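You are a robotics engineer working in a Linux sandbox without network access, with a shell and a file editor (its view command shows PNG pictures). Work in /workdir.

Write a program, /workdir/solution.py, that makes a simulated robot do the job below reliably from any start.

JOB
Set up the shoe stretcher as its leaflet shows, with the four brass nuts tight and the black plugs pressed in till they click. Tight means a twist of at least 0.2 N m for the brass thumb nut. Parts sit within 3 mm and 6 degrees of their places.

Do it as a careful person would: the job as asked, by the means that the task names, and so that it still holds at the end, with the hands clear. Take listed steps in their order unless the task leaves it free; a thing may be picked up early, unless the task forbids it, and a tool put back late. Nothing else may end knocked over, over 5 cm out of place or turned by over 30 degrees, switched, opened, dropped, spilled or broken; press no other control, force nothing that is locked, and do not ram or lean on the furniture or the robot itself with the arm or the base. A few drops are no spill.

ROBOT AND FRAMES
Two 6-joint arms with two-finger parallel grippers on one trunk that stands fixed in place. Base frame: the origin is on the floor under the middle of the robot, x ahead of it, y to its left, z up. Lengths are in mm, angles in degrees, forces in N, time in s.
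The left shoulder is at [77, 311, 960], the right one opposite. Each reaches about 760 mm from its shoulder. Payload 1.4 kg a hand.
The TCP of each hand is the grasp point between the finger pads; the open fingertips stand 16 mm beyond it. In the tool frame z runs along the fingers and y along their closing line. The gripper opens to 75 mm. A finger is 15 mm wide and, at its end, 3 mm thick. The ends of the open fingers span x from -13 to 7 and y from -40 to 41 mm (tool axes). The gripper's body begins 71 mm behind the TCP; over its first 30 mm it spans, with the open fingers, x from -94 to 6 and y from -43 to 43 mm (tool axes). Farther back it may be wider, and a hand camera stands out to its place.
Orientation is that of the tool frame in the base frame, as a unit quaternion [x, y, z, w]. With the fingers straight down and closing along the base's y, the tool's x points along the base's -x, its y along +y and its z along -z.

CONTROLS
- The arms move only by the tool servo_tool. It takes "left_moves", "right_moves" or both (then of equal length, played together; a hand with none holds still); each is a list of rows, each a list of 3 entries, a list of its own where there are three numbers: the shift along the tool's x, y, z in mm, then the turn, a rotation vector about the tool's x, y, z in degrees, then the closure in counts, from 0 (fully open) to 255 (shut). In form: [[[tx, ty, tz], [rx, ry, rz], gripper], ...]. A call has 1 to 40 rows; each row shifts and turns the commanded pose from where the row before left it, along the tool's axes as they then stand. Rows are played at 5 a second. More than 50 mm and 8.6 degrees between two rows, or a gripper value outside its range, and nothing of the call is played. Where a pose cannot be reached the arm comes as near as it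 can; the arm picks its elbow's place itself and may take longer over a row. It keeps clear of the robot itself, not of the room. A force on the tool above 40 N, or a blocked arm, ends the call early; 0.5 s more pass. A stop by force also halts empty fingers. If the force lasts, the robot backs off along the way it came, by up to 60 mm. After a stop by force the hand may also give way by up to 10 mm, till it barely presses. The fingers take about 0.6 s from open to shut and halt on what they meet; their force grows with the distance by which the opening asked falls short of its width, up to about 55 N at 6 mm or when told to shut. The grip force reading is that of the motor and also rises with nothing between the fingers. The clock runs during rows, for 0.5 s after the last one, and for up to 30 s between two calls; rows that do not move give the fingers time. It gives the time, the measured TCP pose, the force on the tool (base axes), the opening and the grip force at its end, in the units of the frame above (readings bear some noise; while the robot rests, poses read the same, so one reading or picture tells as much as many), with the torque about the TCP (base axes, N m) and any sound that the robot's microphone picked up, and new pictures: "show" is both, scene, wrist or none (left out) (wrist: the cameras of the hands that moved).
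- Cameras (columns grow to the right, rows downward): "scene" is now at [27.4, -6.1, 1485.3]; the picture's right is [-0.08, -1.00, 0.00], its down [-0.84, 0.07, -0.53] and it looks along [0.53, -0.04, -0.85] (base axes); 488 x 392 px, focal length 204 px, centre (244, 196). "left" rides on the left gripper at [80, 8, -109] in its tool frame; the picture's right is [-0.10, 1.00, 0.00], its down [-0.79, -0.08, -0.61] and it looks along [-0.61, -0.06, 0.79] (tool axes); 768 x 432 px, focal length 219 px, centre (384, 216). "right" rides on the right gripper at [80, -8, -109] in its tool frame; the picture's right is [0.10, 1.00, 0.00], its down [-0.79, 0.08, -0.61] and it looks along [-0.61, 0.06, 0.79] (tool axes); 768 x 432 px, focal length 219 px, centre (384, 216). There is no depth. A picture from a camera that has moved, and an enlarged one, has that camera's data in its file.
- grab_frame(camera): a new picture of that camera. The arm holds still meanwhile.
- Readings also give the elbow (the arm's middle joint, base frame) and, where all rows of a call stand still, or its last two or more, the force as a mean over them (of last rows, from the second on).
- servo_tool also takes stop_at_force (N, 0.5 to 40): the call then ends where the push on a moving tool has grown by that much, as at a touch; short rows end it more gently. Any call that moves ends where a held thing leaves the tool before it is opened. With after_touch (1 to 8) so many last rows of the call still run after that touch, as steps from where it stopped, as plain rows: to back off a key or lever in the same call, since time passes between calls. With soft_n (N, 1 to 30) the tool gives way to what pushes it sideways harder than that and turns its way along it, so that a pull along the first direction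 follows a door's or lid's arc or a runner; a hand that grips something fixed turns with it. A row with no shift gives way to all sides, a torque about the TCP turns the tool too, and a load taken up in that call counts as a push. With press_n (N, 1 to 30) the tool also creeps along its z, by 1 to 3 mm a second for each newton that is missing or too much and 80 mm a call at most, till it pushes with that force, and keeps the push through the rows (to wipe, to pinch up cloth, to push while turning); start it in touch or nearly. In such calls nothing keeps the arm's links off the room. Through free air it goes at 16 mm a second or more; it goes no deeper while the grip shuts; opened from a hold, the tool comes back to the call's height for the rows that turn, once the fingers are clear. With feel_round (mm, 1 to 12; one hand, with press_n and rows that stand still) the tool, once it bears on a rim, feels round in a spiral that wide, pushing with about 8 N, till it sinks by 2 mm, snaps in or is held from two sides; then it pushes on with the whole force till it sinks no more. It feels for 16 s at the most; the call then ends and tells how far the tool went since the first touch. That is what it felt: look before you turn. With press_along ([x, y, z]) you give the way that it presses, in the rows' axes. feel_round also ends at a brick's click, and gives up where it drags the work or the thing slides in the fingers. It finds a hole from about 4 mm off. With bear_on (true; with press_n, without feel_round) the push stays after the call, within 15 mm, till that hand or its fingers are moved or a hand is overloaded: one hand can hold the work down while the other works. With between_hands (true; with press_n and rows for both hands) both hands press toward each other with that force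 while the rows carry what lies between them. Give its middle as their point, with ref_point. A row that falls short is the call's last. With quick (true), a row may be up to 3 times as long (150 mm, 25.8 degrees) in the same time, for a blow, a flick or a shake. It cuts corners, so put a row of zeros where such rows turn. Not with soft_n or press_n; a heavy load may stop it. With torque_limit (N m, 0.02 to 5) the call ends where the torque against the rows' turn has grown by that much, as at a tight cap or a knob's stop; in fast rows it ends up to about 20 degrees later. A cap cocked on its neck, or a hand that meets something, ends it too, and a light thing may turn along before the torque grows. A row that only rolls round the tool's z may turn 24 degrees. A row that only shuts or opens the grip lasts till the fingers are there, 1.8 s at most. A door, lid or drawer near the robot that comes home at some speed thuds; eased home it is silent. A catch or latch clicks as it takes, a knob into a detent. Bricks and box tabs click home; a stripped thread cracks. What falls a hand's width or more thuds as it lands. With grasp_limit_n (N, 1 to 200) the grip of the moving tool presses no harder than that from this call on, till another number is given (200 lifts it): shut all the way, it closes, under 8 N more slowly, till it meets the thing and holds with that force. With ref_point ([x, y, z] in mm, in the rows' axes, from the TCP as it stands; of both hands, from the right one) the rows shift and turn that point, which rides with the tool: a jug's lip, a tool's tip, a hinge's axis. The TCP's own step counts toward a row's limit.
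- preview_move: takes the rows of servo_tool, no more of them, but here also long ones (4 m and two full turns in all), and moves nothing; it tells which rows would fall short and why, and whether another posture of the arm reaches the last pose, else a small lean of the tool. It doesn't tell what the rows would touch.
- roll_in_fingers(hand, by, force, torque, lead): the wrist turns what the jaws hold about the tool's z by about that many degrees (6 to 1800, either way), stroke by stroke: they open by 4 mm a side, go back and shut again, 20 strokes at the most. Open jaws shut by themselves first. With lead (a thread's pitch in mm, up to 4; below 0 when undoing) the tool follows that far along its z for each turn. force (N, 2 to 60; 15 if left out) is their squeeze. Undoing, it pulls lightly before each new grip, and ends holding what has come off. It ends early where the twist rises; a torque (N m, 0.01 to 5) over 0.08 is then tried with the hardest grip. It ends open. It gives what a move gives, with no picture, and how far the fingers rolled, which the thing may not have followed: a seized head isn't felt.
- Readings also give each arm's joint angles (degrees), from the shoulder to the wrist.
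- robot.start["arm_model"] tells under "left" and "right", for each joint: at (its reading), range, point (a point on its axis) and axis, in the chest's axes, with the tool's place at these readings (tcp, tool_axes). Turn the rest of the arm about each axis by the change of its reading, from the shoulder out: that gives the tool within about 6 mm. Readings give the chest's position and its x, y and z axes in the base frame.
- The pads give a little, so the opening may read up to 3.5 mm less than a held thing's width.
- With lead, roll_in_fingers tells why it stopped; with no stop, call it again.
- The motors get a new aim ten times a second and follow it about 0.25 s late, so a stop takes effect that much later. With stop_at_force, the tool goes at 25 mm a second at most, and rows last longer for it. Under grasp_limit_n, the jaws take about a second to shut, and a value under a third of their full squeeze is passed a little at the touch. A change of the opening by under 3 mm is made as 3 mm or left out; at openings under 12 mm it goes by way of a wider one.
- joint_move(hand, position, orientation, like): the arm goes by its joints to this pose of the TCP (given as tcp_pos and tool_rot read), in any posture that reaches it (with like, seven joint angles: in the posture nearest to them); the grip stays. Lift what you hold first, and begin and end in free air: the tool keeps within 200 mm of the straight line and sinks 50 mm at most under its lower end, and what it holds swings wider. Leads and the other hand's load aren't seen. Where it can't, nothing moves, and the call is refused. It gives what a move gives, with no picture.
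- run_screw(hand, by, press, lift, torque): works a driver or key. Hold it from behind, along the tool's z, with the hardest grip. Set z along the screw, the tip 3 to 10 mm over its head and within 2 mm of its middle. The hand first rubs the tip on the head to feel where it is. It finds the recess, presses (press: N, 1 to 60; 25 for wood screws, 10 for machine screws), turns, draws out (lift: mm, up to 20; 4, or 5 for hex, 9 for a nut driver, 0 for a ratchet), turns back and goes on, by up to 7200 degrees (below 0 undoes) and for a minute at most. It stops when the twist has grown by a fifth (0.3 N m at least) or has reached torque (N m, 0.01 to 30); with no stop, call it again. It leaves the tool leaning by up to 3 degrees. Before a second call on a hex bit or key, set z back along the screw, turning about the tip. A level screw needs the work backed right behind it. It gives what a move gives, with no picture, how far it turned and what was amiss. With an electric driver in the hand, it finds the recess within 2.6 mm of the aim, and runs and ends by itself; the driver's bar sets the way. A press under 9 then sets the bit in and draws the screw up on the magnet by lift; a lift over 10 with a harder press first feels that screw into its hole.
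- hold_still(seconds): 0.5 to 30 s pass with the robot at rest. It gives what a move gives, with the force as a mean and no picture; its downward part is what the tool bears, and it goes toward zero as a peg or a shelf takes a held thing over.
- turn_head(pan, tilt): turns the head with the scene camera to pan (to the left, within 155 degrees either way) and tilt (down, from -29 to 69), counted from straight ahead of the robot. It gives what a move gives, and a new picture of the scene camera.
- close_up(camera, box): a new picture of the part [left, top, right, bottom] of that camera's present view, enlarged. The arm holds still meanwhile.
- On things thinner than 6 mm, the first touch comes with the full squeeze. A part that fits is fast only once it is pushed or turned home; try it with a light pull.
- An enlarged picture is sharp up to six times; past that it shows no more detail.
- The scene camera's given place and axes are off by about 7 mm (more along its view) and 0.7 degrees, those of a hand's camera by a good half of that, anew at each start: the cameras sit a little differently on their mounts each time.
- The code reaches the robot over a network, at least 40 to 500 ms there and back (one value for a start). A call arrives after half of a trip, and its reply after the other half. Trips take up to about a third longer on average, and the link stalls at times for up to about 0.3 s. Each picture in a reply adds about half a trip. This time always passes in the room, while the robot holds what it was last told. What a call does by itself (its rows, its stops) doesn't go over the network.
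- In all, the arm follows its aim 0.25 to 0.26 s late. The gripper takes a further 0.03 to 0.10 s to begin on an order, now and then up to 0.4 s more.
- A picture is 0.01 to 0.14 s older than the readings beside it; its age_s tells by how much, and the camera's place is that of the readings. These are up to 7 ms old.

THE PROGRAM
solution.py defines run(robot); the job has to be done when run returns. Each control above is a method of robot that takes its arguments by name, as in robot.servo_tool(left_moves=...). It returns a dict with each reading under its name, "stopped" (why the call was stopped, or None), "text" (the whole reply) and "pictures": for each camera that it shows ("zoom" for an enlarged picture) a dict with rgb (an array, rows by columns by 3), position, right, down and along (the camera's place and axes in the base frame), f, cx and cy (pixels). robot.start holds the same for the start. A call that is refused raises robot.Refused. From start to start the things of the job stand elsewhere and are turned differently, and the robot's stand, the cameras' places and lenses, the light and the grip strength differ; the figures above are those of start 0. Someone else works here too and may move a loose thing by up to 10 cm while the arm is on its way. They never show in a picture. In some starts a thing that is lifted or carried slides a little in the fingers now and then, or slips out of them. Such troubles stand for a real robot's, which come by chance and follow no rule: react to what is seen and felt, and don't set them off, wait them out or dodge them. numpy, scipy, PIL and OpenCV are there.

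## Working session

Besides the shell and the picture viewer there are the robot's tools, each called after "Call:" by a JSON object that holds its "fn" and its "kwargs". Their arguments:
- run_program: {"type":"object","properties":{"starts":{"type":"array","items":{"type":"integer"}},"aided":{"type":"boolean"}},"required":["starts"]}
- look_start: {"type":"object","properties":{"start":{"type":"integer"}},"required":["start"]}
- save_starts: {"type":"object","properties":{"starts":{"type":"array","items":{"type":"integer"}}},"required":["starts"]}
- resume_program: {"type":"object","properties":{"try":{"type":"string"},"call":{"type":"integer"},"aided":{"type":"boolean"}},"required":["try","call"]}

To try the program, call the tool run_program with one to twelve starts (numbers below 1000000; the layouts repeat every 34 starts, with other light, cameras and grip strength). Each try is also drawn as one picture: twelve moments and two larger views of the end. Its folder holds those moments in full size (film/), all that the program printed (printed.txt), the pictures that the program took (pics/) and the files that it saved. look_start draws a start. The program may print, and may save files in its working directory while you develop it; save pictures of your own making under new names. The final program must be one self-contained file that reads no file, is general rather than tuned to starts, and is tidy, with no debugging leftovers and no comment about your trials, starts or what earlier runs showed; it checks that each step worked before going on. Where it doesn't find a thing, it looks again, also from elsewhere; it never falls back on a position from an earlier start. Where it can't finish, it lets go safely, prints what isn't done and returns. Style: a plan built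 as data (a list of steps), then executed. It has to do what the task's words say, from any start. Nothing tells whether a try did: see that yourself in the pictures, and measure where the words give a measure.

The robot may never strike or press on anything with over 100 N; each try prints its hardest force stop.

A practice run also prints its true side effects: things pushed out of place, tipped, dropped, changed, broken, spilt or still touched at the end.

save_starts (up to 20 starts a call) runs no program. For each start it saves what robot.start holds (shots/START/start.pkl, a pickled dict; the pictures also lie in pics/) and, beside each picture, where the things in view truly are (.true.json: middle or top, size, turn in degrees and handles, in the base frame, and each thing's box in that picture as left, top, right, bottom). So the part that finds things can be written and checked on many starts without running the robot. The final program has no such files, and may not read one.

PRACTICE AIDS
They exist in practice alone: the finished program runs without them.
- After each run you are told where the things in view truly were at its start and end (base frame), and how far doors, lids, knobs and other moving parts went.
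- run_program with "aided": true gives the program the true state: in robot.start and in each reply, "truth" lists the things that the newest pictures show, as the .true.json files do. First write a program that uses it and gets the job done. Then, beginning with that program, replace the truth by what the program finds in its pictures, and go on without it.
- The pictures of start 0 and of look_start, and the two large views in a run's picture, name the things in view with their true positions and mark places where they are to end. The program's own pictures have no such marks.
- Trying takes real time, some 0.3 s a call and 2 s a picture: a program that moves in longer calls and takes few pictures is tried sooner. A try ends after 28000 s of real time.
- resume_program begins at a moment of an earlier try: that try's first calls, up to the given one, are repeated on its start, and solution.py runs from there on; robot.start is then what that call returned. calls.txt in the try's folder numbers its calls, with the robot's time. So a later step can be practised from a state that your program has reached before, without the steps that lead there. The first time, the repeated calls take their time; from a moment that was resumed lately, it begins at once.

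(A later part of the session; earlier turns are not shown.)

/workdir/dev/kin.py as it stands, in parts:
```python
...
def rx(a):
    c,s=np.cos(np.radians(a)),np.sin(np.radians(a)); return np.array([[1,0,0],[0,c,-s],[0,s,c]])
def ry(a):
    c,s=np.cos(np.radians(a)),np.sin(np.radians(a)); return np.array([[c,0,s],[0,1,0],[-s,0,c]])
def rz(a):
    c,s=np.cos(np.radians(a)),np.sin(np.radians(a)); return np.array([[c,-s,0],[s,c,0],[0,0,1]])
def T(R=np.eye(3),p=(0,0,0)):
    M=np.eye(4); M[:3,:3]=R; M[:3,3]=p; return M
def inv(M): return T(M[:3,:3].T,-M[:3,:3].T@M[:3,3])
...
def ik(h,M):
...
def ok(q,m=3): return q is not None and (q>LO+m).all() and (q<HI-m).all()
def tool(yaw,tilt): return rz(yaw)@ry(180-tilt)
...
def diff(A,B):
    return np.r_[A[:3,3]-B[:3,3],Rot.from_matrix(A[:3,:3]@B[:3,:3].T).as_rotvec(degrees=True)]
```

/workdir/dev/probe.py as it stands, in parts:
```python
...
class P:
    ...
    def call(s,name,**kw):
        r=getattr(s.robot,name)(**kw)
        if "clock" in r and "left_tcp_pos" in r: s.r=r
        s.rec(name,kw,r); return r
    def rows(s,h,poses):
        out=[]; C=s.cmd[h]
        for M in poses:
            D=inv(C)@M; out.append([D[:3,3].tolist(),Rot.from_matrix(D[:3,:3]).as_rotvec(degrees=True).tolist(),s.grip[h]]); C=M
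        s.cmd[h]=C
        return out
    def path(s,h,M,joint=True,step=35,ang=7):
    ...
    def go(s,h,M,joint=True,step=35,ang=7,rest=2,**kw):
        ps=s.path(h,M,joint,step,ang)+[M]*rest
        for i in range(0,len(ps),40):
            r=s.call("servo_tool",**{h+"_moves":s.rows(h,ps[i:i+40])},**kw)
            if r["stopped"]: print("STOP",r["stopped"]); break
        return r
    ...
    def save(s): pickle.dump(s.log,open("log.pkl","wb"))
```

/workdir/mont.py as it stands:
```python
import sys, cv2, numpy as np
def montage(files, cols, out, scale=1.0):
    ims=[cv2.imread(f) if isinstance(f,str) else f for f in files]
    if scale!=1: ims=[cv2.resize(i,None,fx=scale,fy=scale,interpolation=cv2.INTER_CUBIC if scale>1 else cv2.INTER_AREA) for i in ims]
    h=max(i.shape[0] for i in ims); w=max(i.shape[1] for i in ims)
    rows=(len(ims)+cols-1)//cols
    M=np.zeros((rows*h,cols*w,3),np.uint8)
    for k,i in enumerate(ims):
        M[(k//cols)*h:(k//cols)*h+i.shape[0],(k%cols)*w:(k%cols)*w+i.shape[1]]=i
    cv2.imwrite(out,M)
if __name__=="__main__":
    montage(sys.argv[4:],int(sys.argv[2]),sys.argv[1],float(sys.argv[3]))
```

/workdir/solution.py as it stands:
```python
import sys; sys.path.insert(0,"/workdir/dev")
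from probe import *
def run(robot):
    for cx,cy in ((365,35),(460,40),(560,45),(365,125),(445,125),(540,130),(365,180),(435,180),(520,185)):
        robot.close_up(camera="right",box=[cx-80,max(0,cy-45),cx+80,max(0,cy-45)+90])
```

View /workdir/v/a.png

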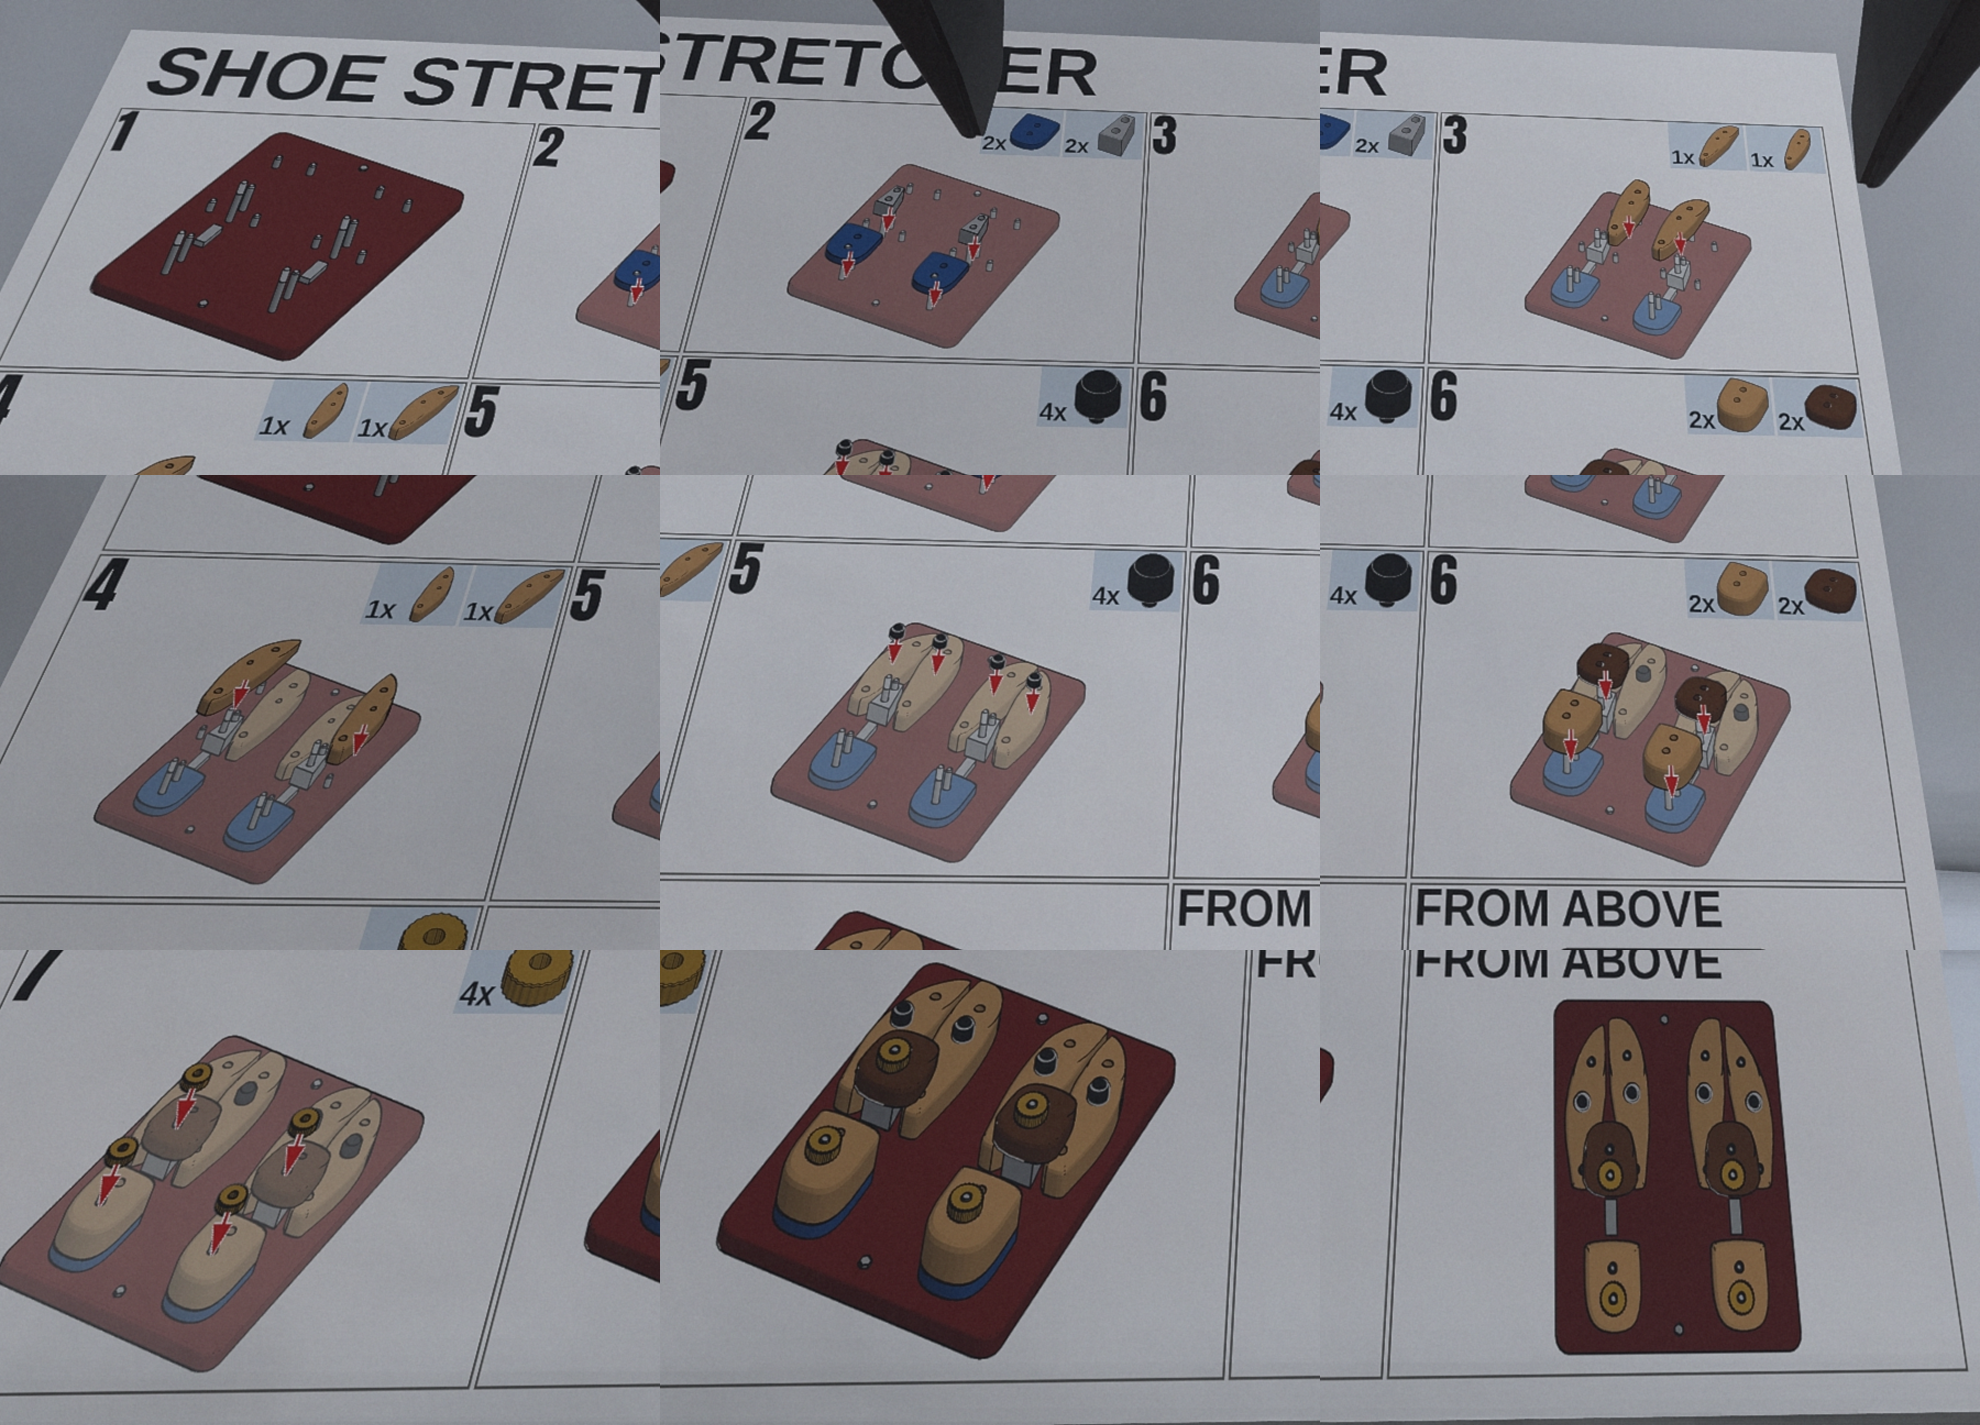

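```bash
cd /workdir
cat > /tmp/ba0.py <<'EOF'
import sys; sys.path.insert(0,"/workdir/dev")
from kin import *
import json
from scipy.optimize import least_squares
np.set_printoptions(precision=2,suppress=True,linewidth=200)
def cam(f):
    j=json.load(open(f)); R=np.array([j["right"],j["down"],j["along"]]).T
    u,_,v=np.linalg.svd(R); return T(u@v,j["position"]),j["f"],j["cx"],j["cy"]
A={"Lof":(220,171),"Lif":(285,158),"Rif":(425,149),"Rof":(490,151),"Lor":(205,300),"Lir":(301,292),"Rir":(433,282),"Lip":(251,258),"Lid":(249,249),"Rip":(484,239),"Rid":(477,232),"Lhd":(257,397),"Lhp":(255,412),"Rhd":(498,376),"Rhp":(506,393),"Cbf":(352,124),"Cbr":(387,493)}
A={k:(v[0]/1.6,v[1]/1.6) for k,v in A.items()}
B={"Rhp":(282,158),"Rhd":(295,190),"Lhp":(591,176),"Lhd":(558,201),"Cbr":(434,65),"Ror":(272,288),"Rir":(356,290),"Lir":(471,294),"Lor":(554,297),"Rip":(305,329),"Rid":(314,334),"Lip":(525,338),"Lid":(510,337),"Rof":(304,376),"Rif":(352,383),"Lif":(455,387),"Cbf":(402,398)}
C={"Rhp":(443,637),"Rhd":(404,656),"Cbr":(555,646),"Ror":(274,708),"Rir":(349,760),"Rip":(305,776),"Rid":(290,775),"Lhp":(622,802),"Lhd":(569,799),"Lir":(437,823),"Rif":(260,838)}
C={k:(v[0],v[1]-432) for k,v in C.items()}
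D={"Rof":(970,650),"Rif":(963,713),"Cbf":(922,755),"Ror":(1146,665),"Rir":(1103,724),"Rip":(1142,754),"Rid":(1128,751),"Rhd":(1277,757),"Rhp":(1329,790),"Lir":(1111,842)}
D={k:(v[0]-768,v[1]-432) for k,v in D.items()}
E={"Rhd":(482,913),"Rir":(622,1037),"Ror":(505,1106),"Rip":(588,1116),"Rof":(596,1214),"Rif":(672,1189),"Cbf":(760,1180)}
E={k:(v[0],v[1]-864) for k,v in E.items()}
F={"Rhd":(1043,874),"Rip":(1246,921),"Rid":(1290,940),"Ror":(1221,1004),"Rof":(1419,1027),"Rif":(1481,932)}
F={k:(v[0]-768,v[1]-864) for k,v in F.items()}
r="/workdir/runs/005_start0/pics/"
V=[("/workdir/runs/003_start0/pics/007_zoom.json",A),(r+"004_zoom.json",B),(r+"006_zoom.json",C),(r+"008_zoom.json",D),(r+"010_zoom.json",E),(r+"012_zoom.json",F)]
names=["of","if","or","ir","ip","id","hp","hd","bf","br"]
X0=np.array([[110,85,15],[115,45,15],[5,85,15],[5,40,15],[5,62,60],[25,62,45],[-110,62,60],[-90,62,45],[135,0,3],[-135,0,3]],float)
cams=[cam(v[0]) for v in V]
def res(x):
    P=T(rz(x[2]),(x[0],x[1],755)); X=x[3:33].reshape(10,3); out=[]
    for i,((C,f,cx,cy),(_,obs)) in enumerate(zip(cams,V)):
        d=x[33+6*i:39+6*i]; M=inv(T(Rot.from_rotvec(d[3:],degrees=True).as_matrix()@C[:3,:3],C[:3,3]+d[:3]))@P
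        for k,uv in obs.items():
            p=X[names.index(k[1:])]*[1,{"L":1,"R":-1,"C":0}[k[0]],1]; c=M[:3,:3]@p+M[:3,3]
            out+= [f*c[0]/c[2]+cx-uv[0],f*c[1]/c[2]+cy-uv[1]]
        out+=list(d/([7]*3+[.7]*3 if i==0 else [10]*3+[3]*3))
    out+=[X[8,0]+X[9,0],X[8,1],X[9,1],X[8,2]-3,X[9,2]-3,X[0,2]-X[2,2],X[1,2]-X[3,2]]
    return np.array(out)
s=least_squares(res,np.r_[520,-20,0,X0.ravel(),np.zeros(6*len(V))],loss="soft_l1")
print(s.x[:3],np.std(s.fun)); 
for n,p in zip(names,s.x[3:33].reshape(10,3)): print(n,p)
print(s.x[33:].reshape(-1,6))
EOF
python3 /tmp/ba0.py
```

```text
[525.89 -23.66   1.12] 3.7147212359570174
of [92.   83.17 13.84]
if [98.2  43.13 13.55]
or [-2.67 94.14 14.09]
ir [-2.33 38.81 13.61]
ip [-7.73 65.15 58.71]
id [13.04 65.19 38.87]
hp [-107.41   65.01   60.37]
hd [-83.34  65.4   36.94]
bf [130.74   0.     3.01]
br [-130.74   -0.      3.14]
[[  0.32  -3.94   3.18   0.13  -0.26   0.65]
 [ -1.73   2.6   -5.52  -0.78  -0.69  -3.28]
 [ -9.25   0.17  -4.05  -1.08  -1.34  -3.37]
 [ -4.52  -9.49   0.91  -1.57   0.12  -2.96]
 [  4.12   9.95 -11.68  -1.86  -1.84  -2.9 ]
 [ 14.1    4.57  -7.17  -2.    -0.13  -2.99]]
```

```bash
cd /workdir; cat >> dev/probe.py <<'EOF'
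    def zoom_at(s,h,X,k):
        pic=s.call("grab_frame",camera=h)["pictures"][h] if not hasattr(s,"lastpic") else s.lastpic
        c=np.array([pic["right"],pic["down"],pic["along"]])@(np.array(X)-pic["position"])
        H,W=pic["rgb"].shape[:2]
        u=np.clip(pic["f"]*c[0]/c[2]+pic["cx"],W/2/k,W-W/2/k); v=np.clip(pic["f"]*c[1]/c[2]+pic["cy"],H/2/k,H-H/2/k)
        return s.call("close_up",camera=h,box=[int(round(x)) for x in (u-W/2/k,v-H/2/k,u+W/2/k,v+H/2/k)])
    def look(s,h,pos,yaw,tilt,**kw):
        M=T(tool(yaw,tilt),pos)
        if not ok(ik(h,M),1): print("no",pos,yaw,tilt,ik(h,M)); return None
        r=s.go(h,M,rest=4,show="wrist",**kw); s.lastpic=r["pictures"][h]; return r
EOF
cat > solution.py <<'EOF'
import sys; sys.path.insert(0,"/workdir/dev")
from probe import *
def run(robot):
    p=P(robot)
    try:
        h="right"
        p.look(h,[390,-150,900],20,30); 
        p.look(h,[380,-140,830],30,25); p.zoom_at(h,[430,-90,790],3); p.zoom_at(h,[520,-90,790],6); p.zoom_at(h,[410,-110,745],4)
        p.look(h,[380,-260,860],0,0)
        p.look(h,[330,-280,800],0,0); p.zoom_at(h,[325,-280,749],4)
        p.look(h,[330,-280,800],80,10); p.zoom_at(h,[325,-280,749],4)
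        p.look(h,[330,-280,800],-80,10); p.zoom_at(h,[325,-280,749],4)
        p.look(h,[330,-90,800],-30,0); p.zoom_at(h,[345,-90,749],4)
        p.look(h,[400,-100,920],0,0)
        p.look("left",[330,250,950],-60,20)
        p.look("left",[340,130,900],-90,45); p.zoom_at("left",[400,-100,990],2)
        p.look(h,[400,-100,920],90,0)
        p.call("close_up",camera="left",box=[192,108,576,324])
        p.call("close_up",camera="scene",box=[200,100,380,250])
    finally: p.save()
EOF
```

```text
(no output)
```

Call:
{"fn": "run_program", "kwargs": {"starts": [0]}}

```text
start 0: the program ran to its end; ended at 43 s after 21 calls; force stops 0; side effects: none; picture: runs/007_start0/film.png
truly, at the start (base frame, mm): left outer toe half middle [616.0, 264.0, 753.0], turned -90.0 degrees; left inner toe half middle [627.0, 164.0, 753.0], turned -91.0 degrees; spreader wedge middle [702.0, 347.0, 753.0], turned 163.0 degrees; instep block middle [586.0, 365.0, 750.0], turned -16.0 degrees; heel riser middle [483.0, 220.0, 746.0], turned -94.0 degrees; heel block middle [347.0, 375.0, 757.0], turned 3.0 degrees; right outer toe half middle [690.0, -279.0, 753.0], turned -88.0 degrees; right inner toe half middle [621.0, -177.0, 753.0], turned -96.0 degrees; spreader wedge middle [481.0, -284.0, 753.0], turned 18.0 degrees; instep block middle [553.0, -285.0, 750.0], turned 8.0 degrees; heel riser middle [387.0, -185.0, 746.0], turned 106.0 degrees; heel block middle [401.0, -303.0, 757.0], turned -90.0 degrees; pressure plug middle [331.0, 269.0, 749.0], turned 94.0 degrees; pressure plug middle [514.0, 396.0, 749.0], turned 61.0 degrees; brass thumb nut middle [460.0, 119.0, 747.0], turned 109.0 degrees; brass thumb nut middle [342.0, 6.0, 747.0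], turned 72.0 degrees
truly, at the end (base frame, mm): left outer toe half middle [616.0, 264.0, 753.0], turned -90.0 degrees; left inner toe half middle [627.0, 164.0, 753.0], turned -91.0 degrees; heel riser middle [483.0, 220.0, 746.0], turned -94.0 degrees; heel block middle [347.0, 375.0, 757.0], turned 3.0 degrees; right outer toe half middle [690.0, -279.0, 753.0], turned -88.0 degrees; right inner toe half middle [621.0, -177.0, 753.0], turned -96.0 degrees; spreader wedge middle [481.0, -284.0, 753.0], turned 18.0 degrees; instep block middle [553.0, -285.0, 750.0], turned 8.0 degrees; heel riser middle [387.0, -185.0, 746.0], turned 106.0 degrees; heel block middle [401.0, -303.0, 757.0], turned -90.0 degrees; pressure plug middle [331.0, 269.0, 749.0], turned 94.0 degrees; brass thumb nut middle [460.0, 119.0, 747.0], turned 109.0 degrees; brass thumb nut middle [342.0, 6.0, 747.0], turned 72.0 degrees; pressure plug middle [337.0, -412.0, 749.0], turned -147.0 degrees; pressure plug middle [324.0, -287.0, 749.0], turned 134.0 degrees; brass thumb nut middle [349.0, -97.0, 747.0], turned 7.0 degrees
```

```bash
cd /workdir; ls runs/007*/pics/*zoom.png; python3 mont.py v/a.png 2 1.0 runs/007*/pics/*zoom.png
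```

```text
runs/007_start0/pics/004_zoom.png
runs/007_start0/pics/005_zoom.png
runs/007_start0/pics/006_zoom.png
runs/007_start0/pics/010_zoom.png
runs/007_start0/pics/012_zoom.png
runs/007_start0/pics/016_zoom.png
runs/007_start0/pics/018_zoom.png
runs/007_start0/pics/024_zoom.png
runs/007_start0/pics/026_zoom.png
runs/007_start0/pics/028_zoom.png
```

View /workdir/v/a.png

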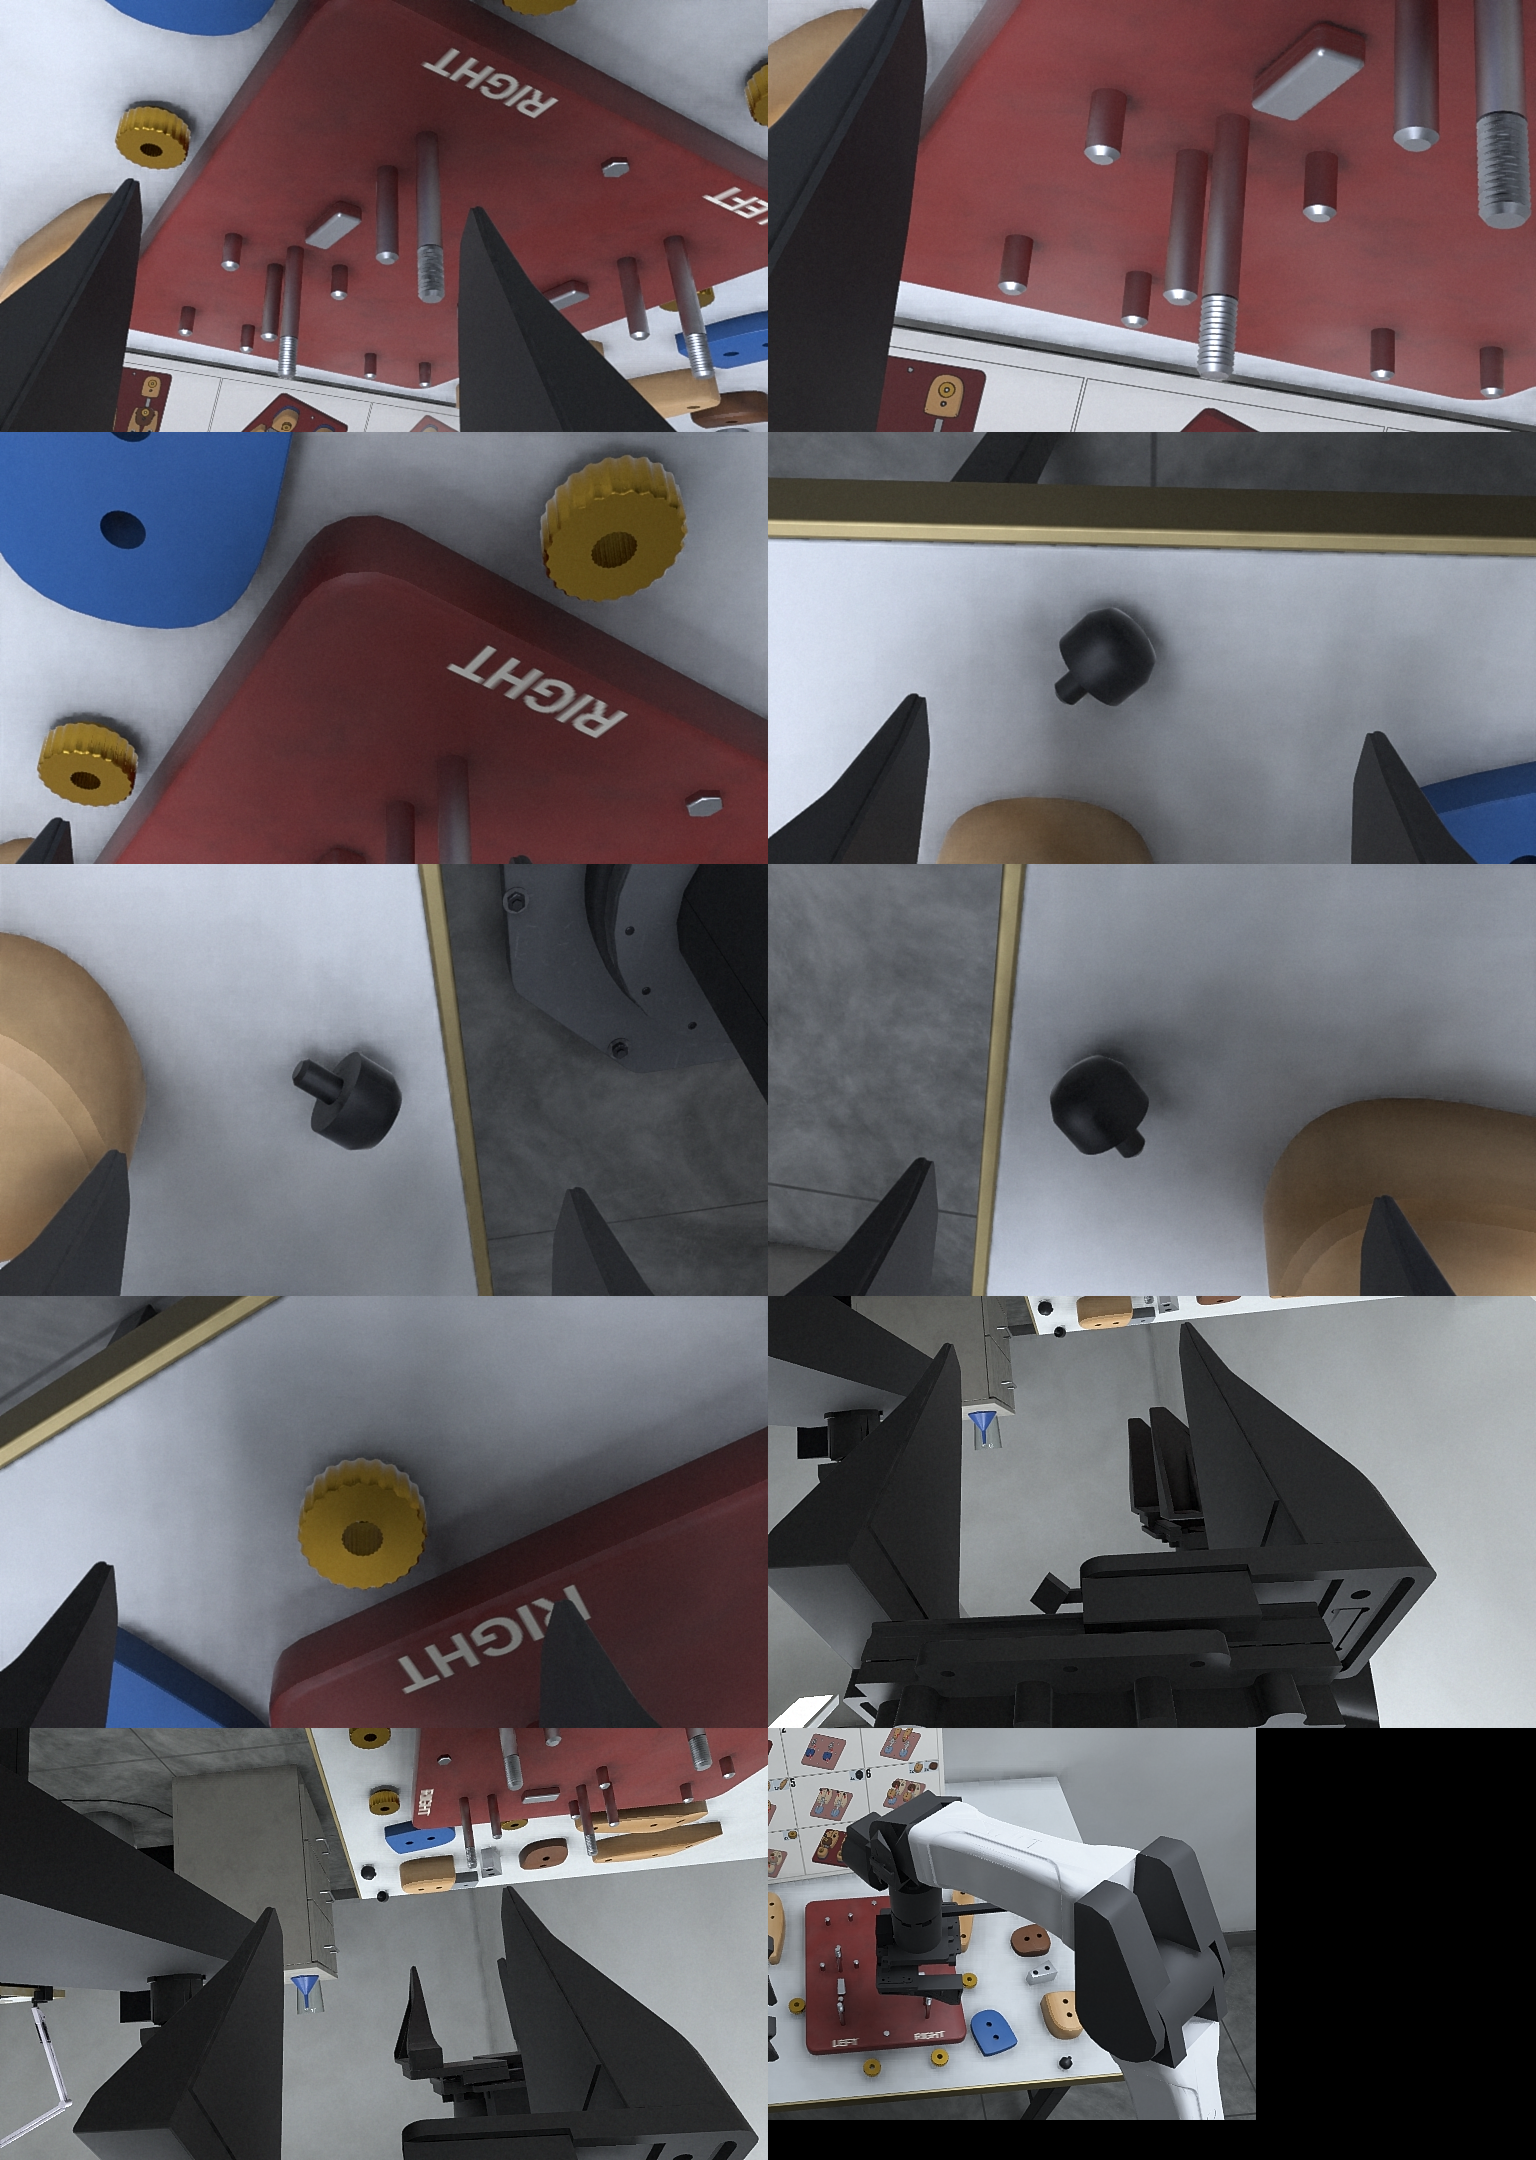

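```bash
cd /workdir; cat > /tmp/t.py <<'EOF'
import sys; sys.path.insert(0,"/workdir/dev"); sys.path.insert(0,"/workdir")
from kin import *
import pickle,cv2
from mont import montage
ims=[]
for s in range(20):
    d=pickle.load(open(f"/workdir/shots/{s}/start.pkl","rb")); p=d["pictures"]["scene"]
    xs=np.arange(850,100,-2.); ys=np.arange(600,-550,-2.)
    X=np.stack(np.broadcast_arrays(xs[:,None],ys[None],757.),-1)-p["position"]
    c=X@np.array([p["right"],p["down"],p["along"]]).T
    im=cv2.remap(p["rgb"],(p["f"]*c[...,0]/c[...,2]+p["cx"]-.5).astype("f4"),(p["f"]*c[...,1]/c[...,2]+p["cy"]-.5).astype("f4"),1)
    f=im.astype(float)+3; m=((f[...,0]/f[...,1]>1.6)&(f[...,2]/f[...,1]>.75)).astype("u1")
    m=cv2.morphologyEx(m,cv2.MORPH_OPEN,np.ones((3,3)))
    n,l,st,_=cv2.connectedComponentsWithStats(m); k=1+st[1:,4].argmax()
    (u,v),(w,h),a=cv2.minAreaRect(np.argwhere(l==k)[:,::-1].astype("f4"))
    if a>45: w,h,a=h,w,a-90
    print(s,"x %.0f y %.0f  w %.0f l %.0f yaw %.0f"%(850-2*v,600-2*u,2*w,2*h,-a), d["head pan, tilt"])
EOF
python3 /tmp/t.py
```

```text
0 x 512 y -17  w 220 l 294 yaw -1 [-4.7, 57.7]
1 x 514 y 12  w 242 l 296 yaw -1 [5.6, 58.7]
2 x 431 y -31  w 250 l 302 yaw -0 [0.1, 60.8]
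3 x 381 y -12  w 244 l 298 yaw -0 [3.2, 66.2]
4 x 470 y 98  w 247 l 301 yaw 0 [12.5, 59.7]
5 x 468 y -12  w 248 l 292 yaw -0 [1.6, 59.2]
6 x 409 y 33  w 238 l 290 yaw 0 [7.3, 63.0]
7 x 377 y -12  w 243 l 295 yaw -1 [-2.8, 64.2]
8 x 502 y -55  w 218 l 297 yaw -1 [-9.0, 60.6]
9 x 530 y -28  w 244 l 296 yaw -0 [-8.1, 49.0]
10 x 473 y 85  w 246 l 302 yaw -0 [15.2, 61.0]
11 x 489 y -42  w 195 l 304 yaw 1 [-9.7, 57.8]
12 x 513 y 29  w 242 l 290 yaw -0 [0.4, 59.6]
13 x 519 y 36  w 248 l 306 yaw -0 [-3.4, 52.9]
14 x 381 y 32  w 244 l 298 yaw -0 [13.3, 65.3]
15 x 466 y -82  w 245 l 311 yaw -3 [-6.0, 61.5]
16 x 408 y 26  w 244 l 292 yaw -0 [7.9, 63.6]
17 x 416 y -74  w 248 l 300 yaw 0 [-8.7, 62.1]
18 x 416 y 74  w 244 l 296 yaw -0 [14.2, 65.7]
19 x 417 y -81  w 242 l 298 yaw -0 [-5.0, 63.3]
```

```bash
cd /workdir
cat > dev/vis.py <<'EOF'
import numpy as np, cv2, json
from scipy.spatial import ConvexHull
from kin import *
def unit(v): return v/np.maximum(np.linalg.norm(v,axis=-1,keepdims=True),1e-12)
def at(M,X): return np.asarray(X,float)@M[:3,:3].T+M[:3,3]
def twist(d): return T(Rot.from_rotvec(d[3:],degrees=True).as_matrix(),d[:3])
def untwist(M): return np.r_[M[:3,3],Rot.from_matrix(M[:3,:3]).as_rotvec(degrees=True)]
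def ramp(x,a,b): return np.clip((x-a)/(b-a),0,1)
def circle(r,z,x=0.,y=0.,n=24):
    a=np.arange(n)*2*np.pi/n; return np.c_[x+r*np.cos(a),y+r*np.sin(a),np.full(n,float(z))]
def lathe(profile,x=0.,y=0.,n=24): return np.vstack([circle(r,z,x,y,n) for r,z in profile])
def rounded(a,b,r,z,x=0.,y=0.,n=5):
    t=np.linspace(0,np.pi/2,n); q=np.c_[a-r+r*np.cos(t),b-r+r*np.sin(t)]
    p=np.vstack([q*s for s in ((1,1),(1,-1),(-1,1),(-1,-1))]); return np.c_[p+[x,y],np.full(len(p),float(z))]
class Solid:
    def __init__(s,points,stuff,step=2.0):
        hull=ConvexHull(points); s.stuff=stuff; s.points=hull.points[hull.vertices]
        s.planes=hull.equations[np.unique(hull.equations.round(4),axis=0,return_index=True)[1]]
        s.centre=(s.points.min(0)+s.points.max(0))/2; s.radius=np.linalg.norm(s.points-s.centre,axis=1).max()
        f,k=np.nonzero(hull.neighbors>np.arange(len(hull.neighbors))[:,None])
        n1,n2=hull.equations[f,:3],hull.equations[hull.neighbors[f,k],:3]
        ia,ib=hull.simplices[f,(k+1)%3],hull.simplices[f,(k+2)%3]
        a,b=hull.points[ia],hull.points[ib]
        length=np.linalg.norm(b-a,axis=1); count=np.ceil(length/step).astype(int)*((n1*n2).sum(1)<1-1e-7)
        e=np.repeat(np.arange(len(a)),count); t=(np.arange(len(e))-np.repeat(np.cumsum(count)-count,count)+.5)/count[e]
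        s.X=a[e]+t[:,None]*(b-a)[e]; s.along=unit(b-a)[e]; s.n1,s.n2=n1[e],n2[e]; s.length=(length/np.maximum(count,1))[e]
        s.ia,s.ib,s.t=ia[e],ib[e],t
    def contour(s,eye):
        v=eye-s.X; return np.nonzero(((s.n1*v).sum(1)>0)!=((s.n2*v).sum(1)>0))[0]
    def hides(s,eye,X,grow=0.):
        d=X-eye; t=np.clip(((s.centre-eye)*d).sum(1)/(d*d).sum(1),0,1)
        near=np.linalg.norm(eye+t[:,None]*d-s.centre,axis=1)<s.radius+grow; out=np.zeros(len(X),bool)
        if near.any():
            h=s.planes[:,:3]@eye+s.planes[:,3]-grow; r=d[near]@s.planes[:,:3].T; r[np.abs(r)<1e-9]=1e-9; t=-h/r
            enter=np.where(r<0,t,0).max(1); leave=np.where(r>0,t,1).min(1); out[near]=enter<np.minimum(leave,1)
        return out
class View:
    def __init__(s,pic,white=np.ones(3)):
        s.raw=pic["rgb"]; s.f,s.c=pic["f"],np.array([pic["cx"],pic["cy"]])-.5
        s.rgb=cv2.GaussianBlur(s.raw.astype(np.float32),(0,0),.7)/np.float32(white)
        u,_,v=np.linalg.svd(np.array([pic["right"],pic["down"],pic["along"]]).T); s.given=T(u@v,pic["position"])
        s.size=np.array(s.raw.shape[1::-1])
    def uv(s,P): return s.f*P[...,:2]/np.maximum(P[...,2:],1e-3)+s.c
    def inside(s,P,m=2):
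        p=s.uv(P); return (P[...,2]>10)&(p>m).all(-1)&(p<s.size-1-m).all(-1)
    def sample(s,p): return cv2.remap(s.rgb,p[...,0].astype(np.float32),p[...,1].astype(np.float32),cv2.INTER_LINEAR,borderMode=cv2.BORDER_REPLICATE)
def load(f,white=None):
    j=json.load(open(f[:-4]+".json")); j["rgb"]=cv2.imread(f)[...,::-1]
    return View(j,whiteof(j["rgb"]) if white is None else white)
def whiteof(rgb):
    p=cv2.blur(rgb,(3,3))[::3,::3].reshape(-1,3).astype(float); p=p[p.max(1)<250]
    m=p.min(1); p=p[m>=np.percentile(m,85)]; w=np.median(p/p.mean(1,keepdims=True),0); return w
def tones(rgb):
    t=rgb.sum(-1)+12; a=(rgb[...,0]-rgb[...,1])/t; b=(rgb[...,1]-rgb[...,2])/t
    return np.degrees(np.arctan2(b,a)),np.hypot(a,b),t/3-4
def band(x,a,b,c,d): return np.minimum(ramp(x,a,b),ramp(x,d,c))
def likeness(stuff,rgb):
    hue,sat,lum=tones(rgb)
    if stuff=="red": return band(hue,-45,-25,12,22)*ramp(sat,.04,.11)
    if stuff=="wood": return band(hue,24,36,62,70)*ramp(sat,.04,.10)
    if stuff=="brown": return band(hue,4,12,34,46)*ramp(sat,.03,.08)
    if stuff=="brass": return band(hue,45,60,95,110)*ramp(sat,.15,.25)
    if stuff=="blue": return band(hue,-165,-150,-105,-90)*ramp(sat,.06,.16)
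    if stuff=="steel": return ramp(sat,.17,.06)
    if stuff=="black": return ramp(lum,95,55)*ramp(sat,.2,.1)
def normals(view,P,along,out):
    m=unit(np.cross(P,along)); m*=np.sign((m*out).sum(1))[:,None]; return unit(m[:,:2])
def search(view,stuff,p,n,reach):
    """offset along n of the edge of stuff, and its strength"""
    w=3; s=np.arange(-reach-w,reach+w+1.); rgb=view.sample(p[:,None]+s[:,None]*n[:,None])
    lum=np.log(rgb.mean(-1)+8)
    if stuff=="hole": like=-lum*1.6
    elif stuff=="edge": like=None
    else: like=likeness(stuff,rgb)
    g=np.linalg.norm(rgb[:,w+1:-w+1]-rgb[:,w-1:-w-1],axis=-1)
    if like is None: step=ramp(g/(rgb[:,w:-w].mean(-1)+30),0,.35)
    else:
        c=np.cumsum(like,1); k=np.arange(w,len(s)-w)
        step=np.minimum((c[:,k-1]-np.c_[np.zeros(len(p)),c][:,k-w]-c[:,k+w]+c[:,k])/w,1)
    s=s[w:-w]; rows=np.arange(len(p))
    k=(step*(1-.4*(s/reach)**2)).argmax(1); strength=step[rows,k]
    k=np.clip((g*(np.abs(s-s[k][:,None])<=1)).argmax(1),1,len(s)-2)
    a,b,c=g[rows,k-1],g[rows,k],g[rows,k+1]
    return s[k]+np.clip(.5*(a-c)/np.minimum(a-2*b+c,-1e-3),-.6,.6),ramp(strength,.2,.6)
def draw(view,p,col,im=None,k=1):
    if im is None: im=np.ascontiguousarray(cv2.resize(view.raw[...,::-1],None,fx=k,fy=k,interpolation=cv2.INTER_CUBIC))
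    for q in ((p+.5)*k-.5).round().astype(int):
        if 0<=q[0]<im.shape[1] and 0<=q[1]<im.shape[0]: im[q[1],q[0]]=col
    return im
EOF
cat > dev/platefit.py <<'EOF'
from vis import *
import glob,pickle
np.set_printoptions(precision=2,suppress=True,linewidth=200)
PN="a b th r ch ofx ofy ifx ify orx ory irx iry hs ipx y hi idx hid hpx hh hdx hhd rp rt hc x0 rth".split()
P0=np.array([148,123,16,12,2, 92,83,98,43,-2.5,94,-2.5,39,14,-8,65,59,13,39,-107.5,60,-83.5,37,4,2.5,1.5,0,4.])
def pts(v):
    d=dict(zip(PN,v)); globals().update({"_"+k:x for k,x in d.items()})
    out=[("red",np.vstack([rounded(_a,_b,_r,-_th),rounded(_a,_b,_r,-_ch),rounded(_a-_ch,_b-_ch,_r-_ch,0)]),4)]
    for s in (1,-1):
        for x,y,h in ((_ofx,_ofy,_hs),(_ifx,_ify,_hs),(_orx,_ory,_hs),(_irx,_iry,_hs),(_idx,_y,_hid),(_hdx,_y,_hhd)):
            out.append(("steel",lathe([(_rp,h-_hc),(_rt,h)],x,s*y,16),2))
        for x,h in ((_ipx,_hi),(_hpx,_hh)):
            out.append(("steel",lathe([(_rth,h-15),(_rth,h-_hc),(_rt,h)],x,s*_y,16),2))
    return out
def model(v): return [Solid(p,st,step) for st,p,step in pts(v)]
def measure(view,M,sol,mm,minpx=3):
    eye=inv(M)[:3,3]; out=[]
    for i,so in enumerate(sol):
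        k=so.contour(eye); P=at(M,so.X[k]); k=k[view.inside(P,6)]
        for j,o in enumerate(sol):
            if j and j!=i and len(k): k=k[~o.hides(eye,so.X[k],.5)]
        if i and len(k):
            zz=so.X[k,2]-so.points[:,2].min(); nz=(so.n1+so.n2)[k]
            k=k[(zz>1) if np.ptp(so.points[:,2])>5 else np.ones(len(k),bool)]
        if not len(k): continue
        P=at(M,so.X[k]); n=normals(view,P,so.along[k]@M[:3,:3].T,(so.n1+so.n2)[k]@M[:3,:3].T); p=view.uv(P)
        reach=int(np.clip(mm*view.f/np.median(P[:,2]),minpx,60))
        o,w=search(view,so.stuff,p,n,reach)
        out.append((np.full(len(k),i),k,p+o[:,None]*n,n,w*np.minimum(1,so.length[k]*view.f/P[:,2]/4)))
    return [np.concatenate(x) for x in zip(*out)]
def X_of(sol,ids,ks,P=None):
    X=np.zeros((len(ids),3))
    for i in np.unique(ids):
        m=ids==i; so=sol[i]; k=ks[m]
        X[m]=so.X[k] if P is None else P[i][1][so.ia[k]]*(1-so.t[k,None])+P[i][1][so.ib[k]]*so.t[k,None]
    return X
def jac(view,M,X,n):
    P=at(M,X); g=np.c_[n,-(n*P[:,:2]).sum(1)/P[:,2]]*(view.f/P[:,2:]); g=g@M[:3,:3]
    return np.c_[g,np.cross(X,g)*np.pi/180]
def fit(view,M,sol,sched=(25,15,10,6,4,2,1.5,1),prior=(20,20,20,4,4,4)):
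    M0=M.copy(); L=np.diag(1/np.array(prior,float)**2)
    for mm in sched:
        ids,ks,q,n,w=measure(view,M,sol,mm); X=X_of(sol,ids,ks)
        if mm>8: w=w*(ids==0)
        for it in range(5):
            P=at(M,X); r=((q-view.uv(P))*n).sum(1); J=jac(view,M,X,n); sc=np.maximum(.5,mm*view.f/P[:,2]/4)
            W=w/(1+(r/sc)**2)**2/sc**2; H=J.T@(W[:,None]*J)
            M=M@twist(np.linalg.solve(H+L,J.T@(W*r)-L@untwist(inv(M0)@M)))
    return M,(ids,ks,q,n,w),r,H
if __name__=="__main__":
    fs=[f"/workdir/runs/005_start0/pics/{k:03d}_zoom.png" for k in (2,4,6,8,10,12,14)]+[f"/workdir/runs/005_start0/pics/{k:03d}_right.png" for k in (1,3,5,7,9,11,13)]+[f"/workdir/runs/007_start0/pics/{k:03d}_zoom.png" for k in (4,5,6)]+["/workdir/runs/003_start0/pics/007_zoom.png"]
    V=[load(f) for f in fs]; v=P0.copy(); sol=model(v); PL=T(rz(1),(526,-24,756))
    def pri(x): return x.given if x.size[0]<700 else T(rz(-3)@rx(-1)@ry(-1)@x.given[:3,:3],x.given[:3,3])
    Ms=[fit(x,inv(pri(x))@PL,sol)[0] for x in V]
    for rnd,mm in enumerate((4,3,3,2,2,1.5,1,1)):
        sol=model(v); base=pts(v); pert=[pts(v+.01*np.eye(len(v))[i]) for i in range(len(v))]
        A=np.diag(1/np.array([.01 if k in("x0",) else .02 if k=="y" else 3 for k in PN])**2); B=np.zeros(len(v)); st=[]
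        for i,x in enumerate(V):
            Ms[i],(ids,ks,q,n,w),r,H=fit(x,Ms[i],sol,(mm,mm)); M=Ms[i]
            X=X_of(sol,ids,ks); J=jac(x,M,X,n); Jv=np.array([((X_of(sol,ids,ks,p)-X)*J[:,:3]).sum(1)/.01 for p in pert]).T
            sc=np.maximum(.5,mm*x.f/at(M,X)[:,2]/4); W=w/(1+(r/sc)**2)**2/sc**2
            Hc=J.T@(W[:,None]*J)+1e-3*np.eye(6); Hx=J.T@(W[:,None]*Jv)
            A+=Jv.T@(W[:,None]*Jv)-Hx.T@np.linalg.solve(Hc,Hx); B+=Jv.T@(W*r)-Hx.T@np.linalg.solve(Hc,J.T@(W*r)); st.append(np.median(np.abs(r[w>.3])))
        v=v+np.linalg.solve(A,B)
    print({k:round(float(x),2) for k,x in zip(PN,v)}); print(np.array(st))
    pickle.dump(v,open("/workdir/dev/platev.pkl","wb"))
    ims=[]
    for x,M in zip(V,Ms):
        ids,ks,q,n,w=measure(x,M,sol,1); im=draw(x,x.uv(at(M,X_of(sol,ids,ks))),(0,255,0)); ims.append(im)
        print(diff(PL@inv(M),x.given))
    import sys; sys.path.insert(0,"/workdir"); from mont import montage
    montage([ims[i] for i in (1,4,14,15)],2,"/workdir/v/a.png")
EOF
cd dev; time python3 platefit.py
```

```text
{'a': 147.49, 'b': 122.74, 'th': 16.49, 'r': 14.74, 'ch': 0.69, 'ofx': 90.67, 'ofy': 82.79, 'ifx': 96.62, 'ify': 43.35, 'orx': -3.05, 'ory': 93.59, 'irx': -3.01, 'iry': 38.38, 'hs': 16.36, 'ipx': -7.93, 'y': 65.0, 'hi': 61.22, 'idx': 13.85, 'hid': 38.03, 'hpx': -106.36, 'hh': 60.95, 'hdx': -82.82, 'hhd': 38.03, 'rp': 3.81, 'rt': 3.06, 'hc': 1.53, 'x0': 0.0, 'rth': 3.93}
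[0.13 0.13 0.14 0.18 0.13 0.1  0.09 0.09 0.1  0.09 0.08 0.12 0.11 0.11 0.13 0.21 0.09 0.1 ]
[-0.5   5.64 -6.97 -1.41 -0.9  -3.37]
[-1.35  3.06 -7.76 -0.68 -0.85 -3.56]
[-7.76  1.54 -4.47 -1.32 -1.12 -3.41]
[-9.01 -8.78 -1.06 -1.44 -0.61 -3.46]
[ 7.67  8.22 -7.23 -1.14 -0.63 -3.22]
[15.61  4.98 -7.24 -1.93  0.22 -3.21]
[-4.43  4.06 -9.    1.05  0.15 -3.26]
[-1.    5.62 -6.83 -1.41 -0.96 -3.39]
[-1.52  3.02 -7.7  -0.67 -0.88 -3.53]
[-7.73  1.6  -4.25 -1.32 -1.14 -3.43]
[-8.82 -8.88 -0.89 -1.4  -0.58 -3.52]
[ 7.    8.16 -7.25 -1.12 -0.72 -3.23]
[29.4  11.55  7.95 -2.89  3.98 -3.87]
[-4.58  3.77 -9.09  1.09  0.09 -3.22]
[-2.82 -0.86 -5.77  0.4   0.26 -3.65]
[-39.77  14.18  10.77  -0.92   0.61  -7.32]
[-4.42  0.77 -6.51  0.03 -0.28 -3.89]
[ 4.59 -6.61  0.48  0.38 -0.19  0.55]
real	0m5.890s
user	0m5.796s
sys	0m0.192s
```

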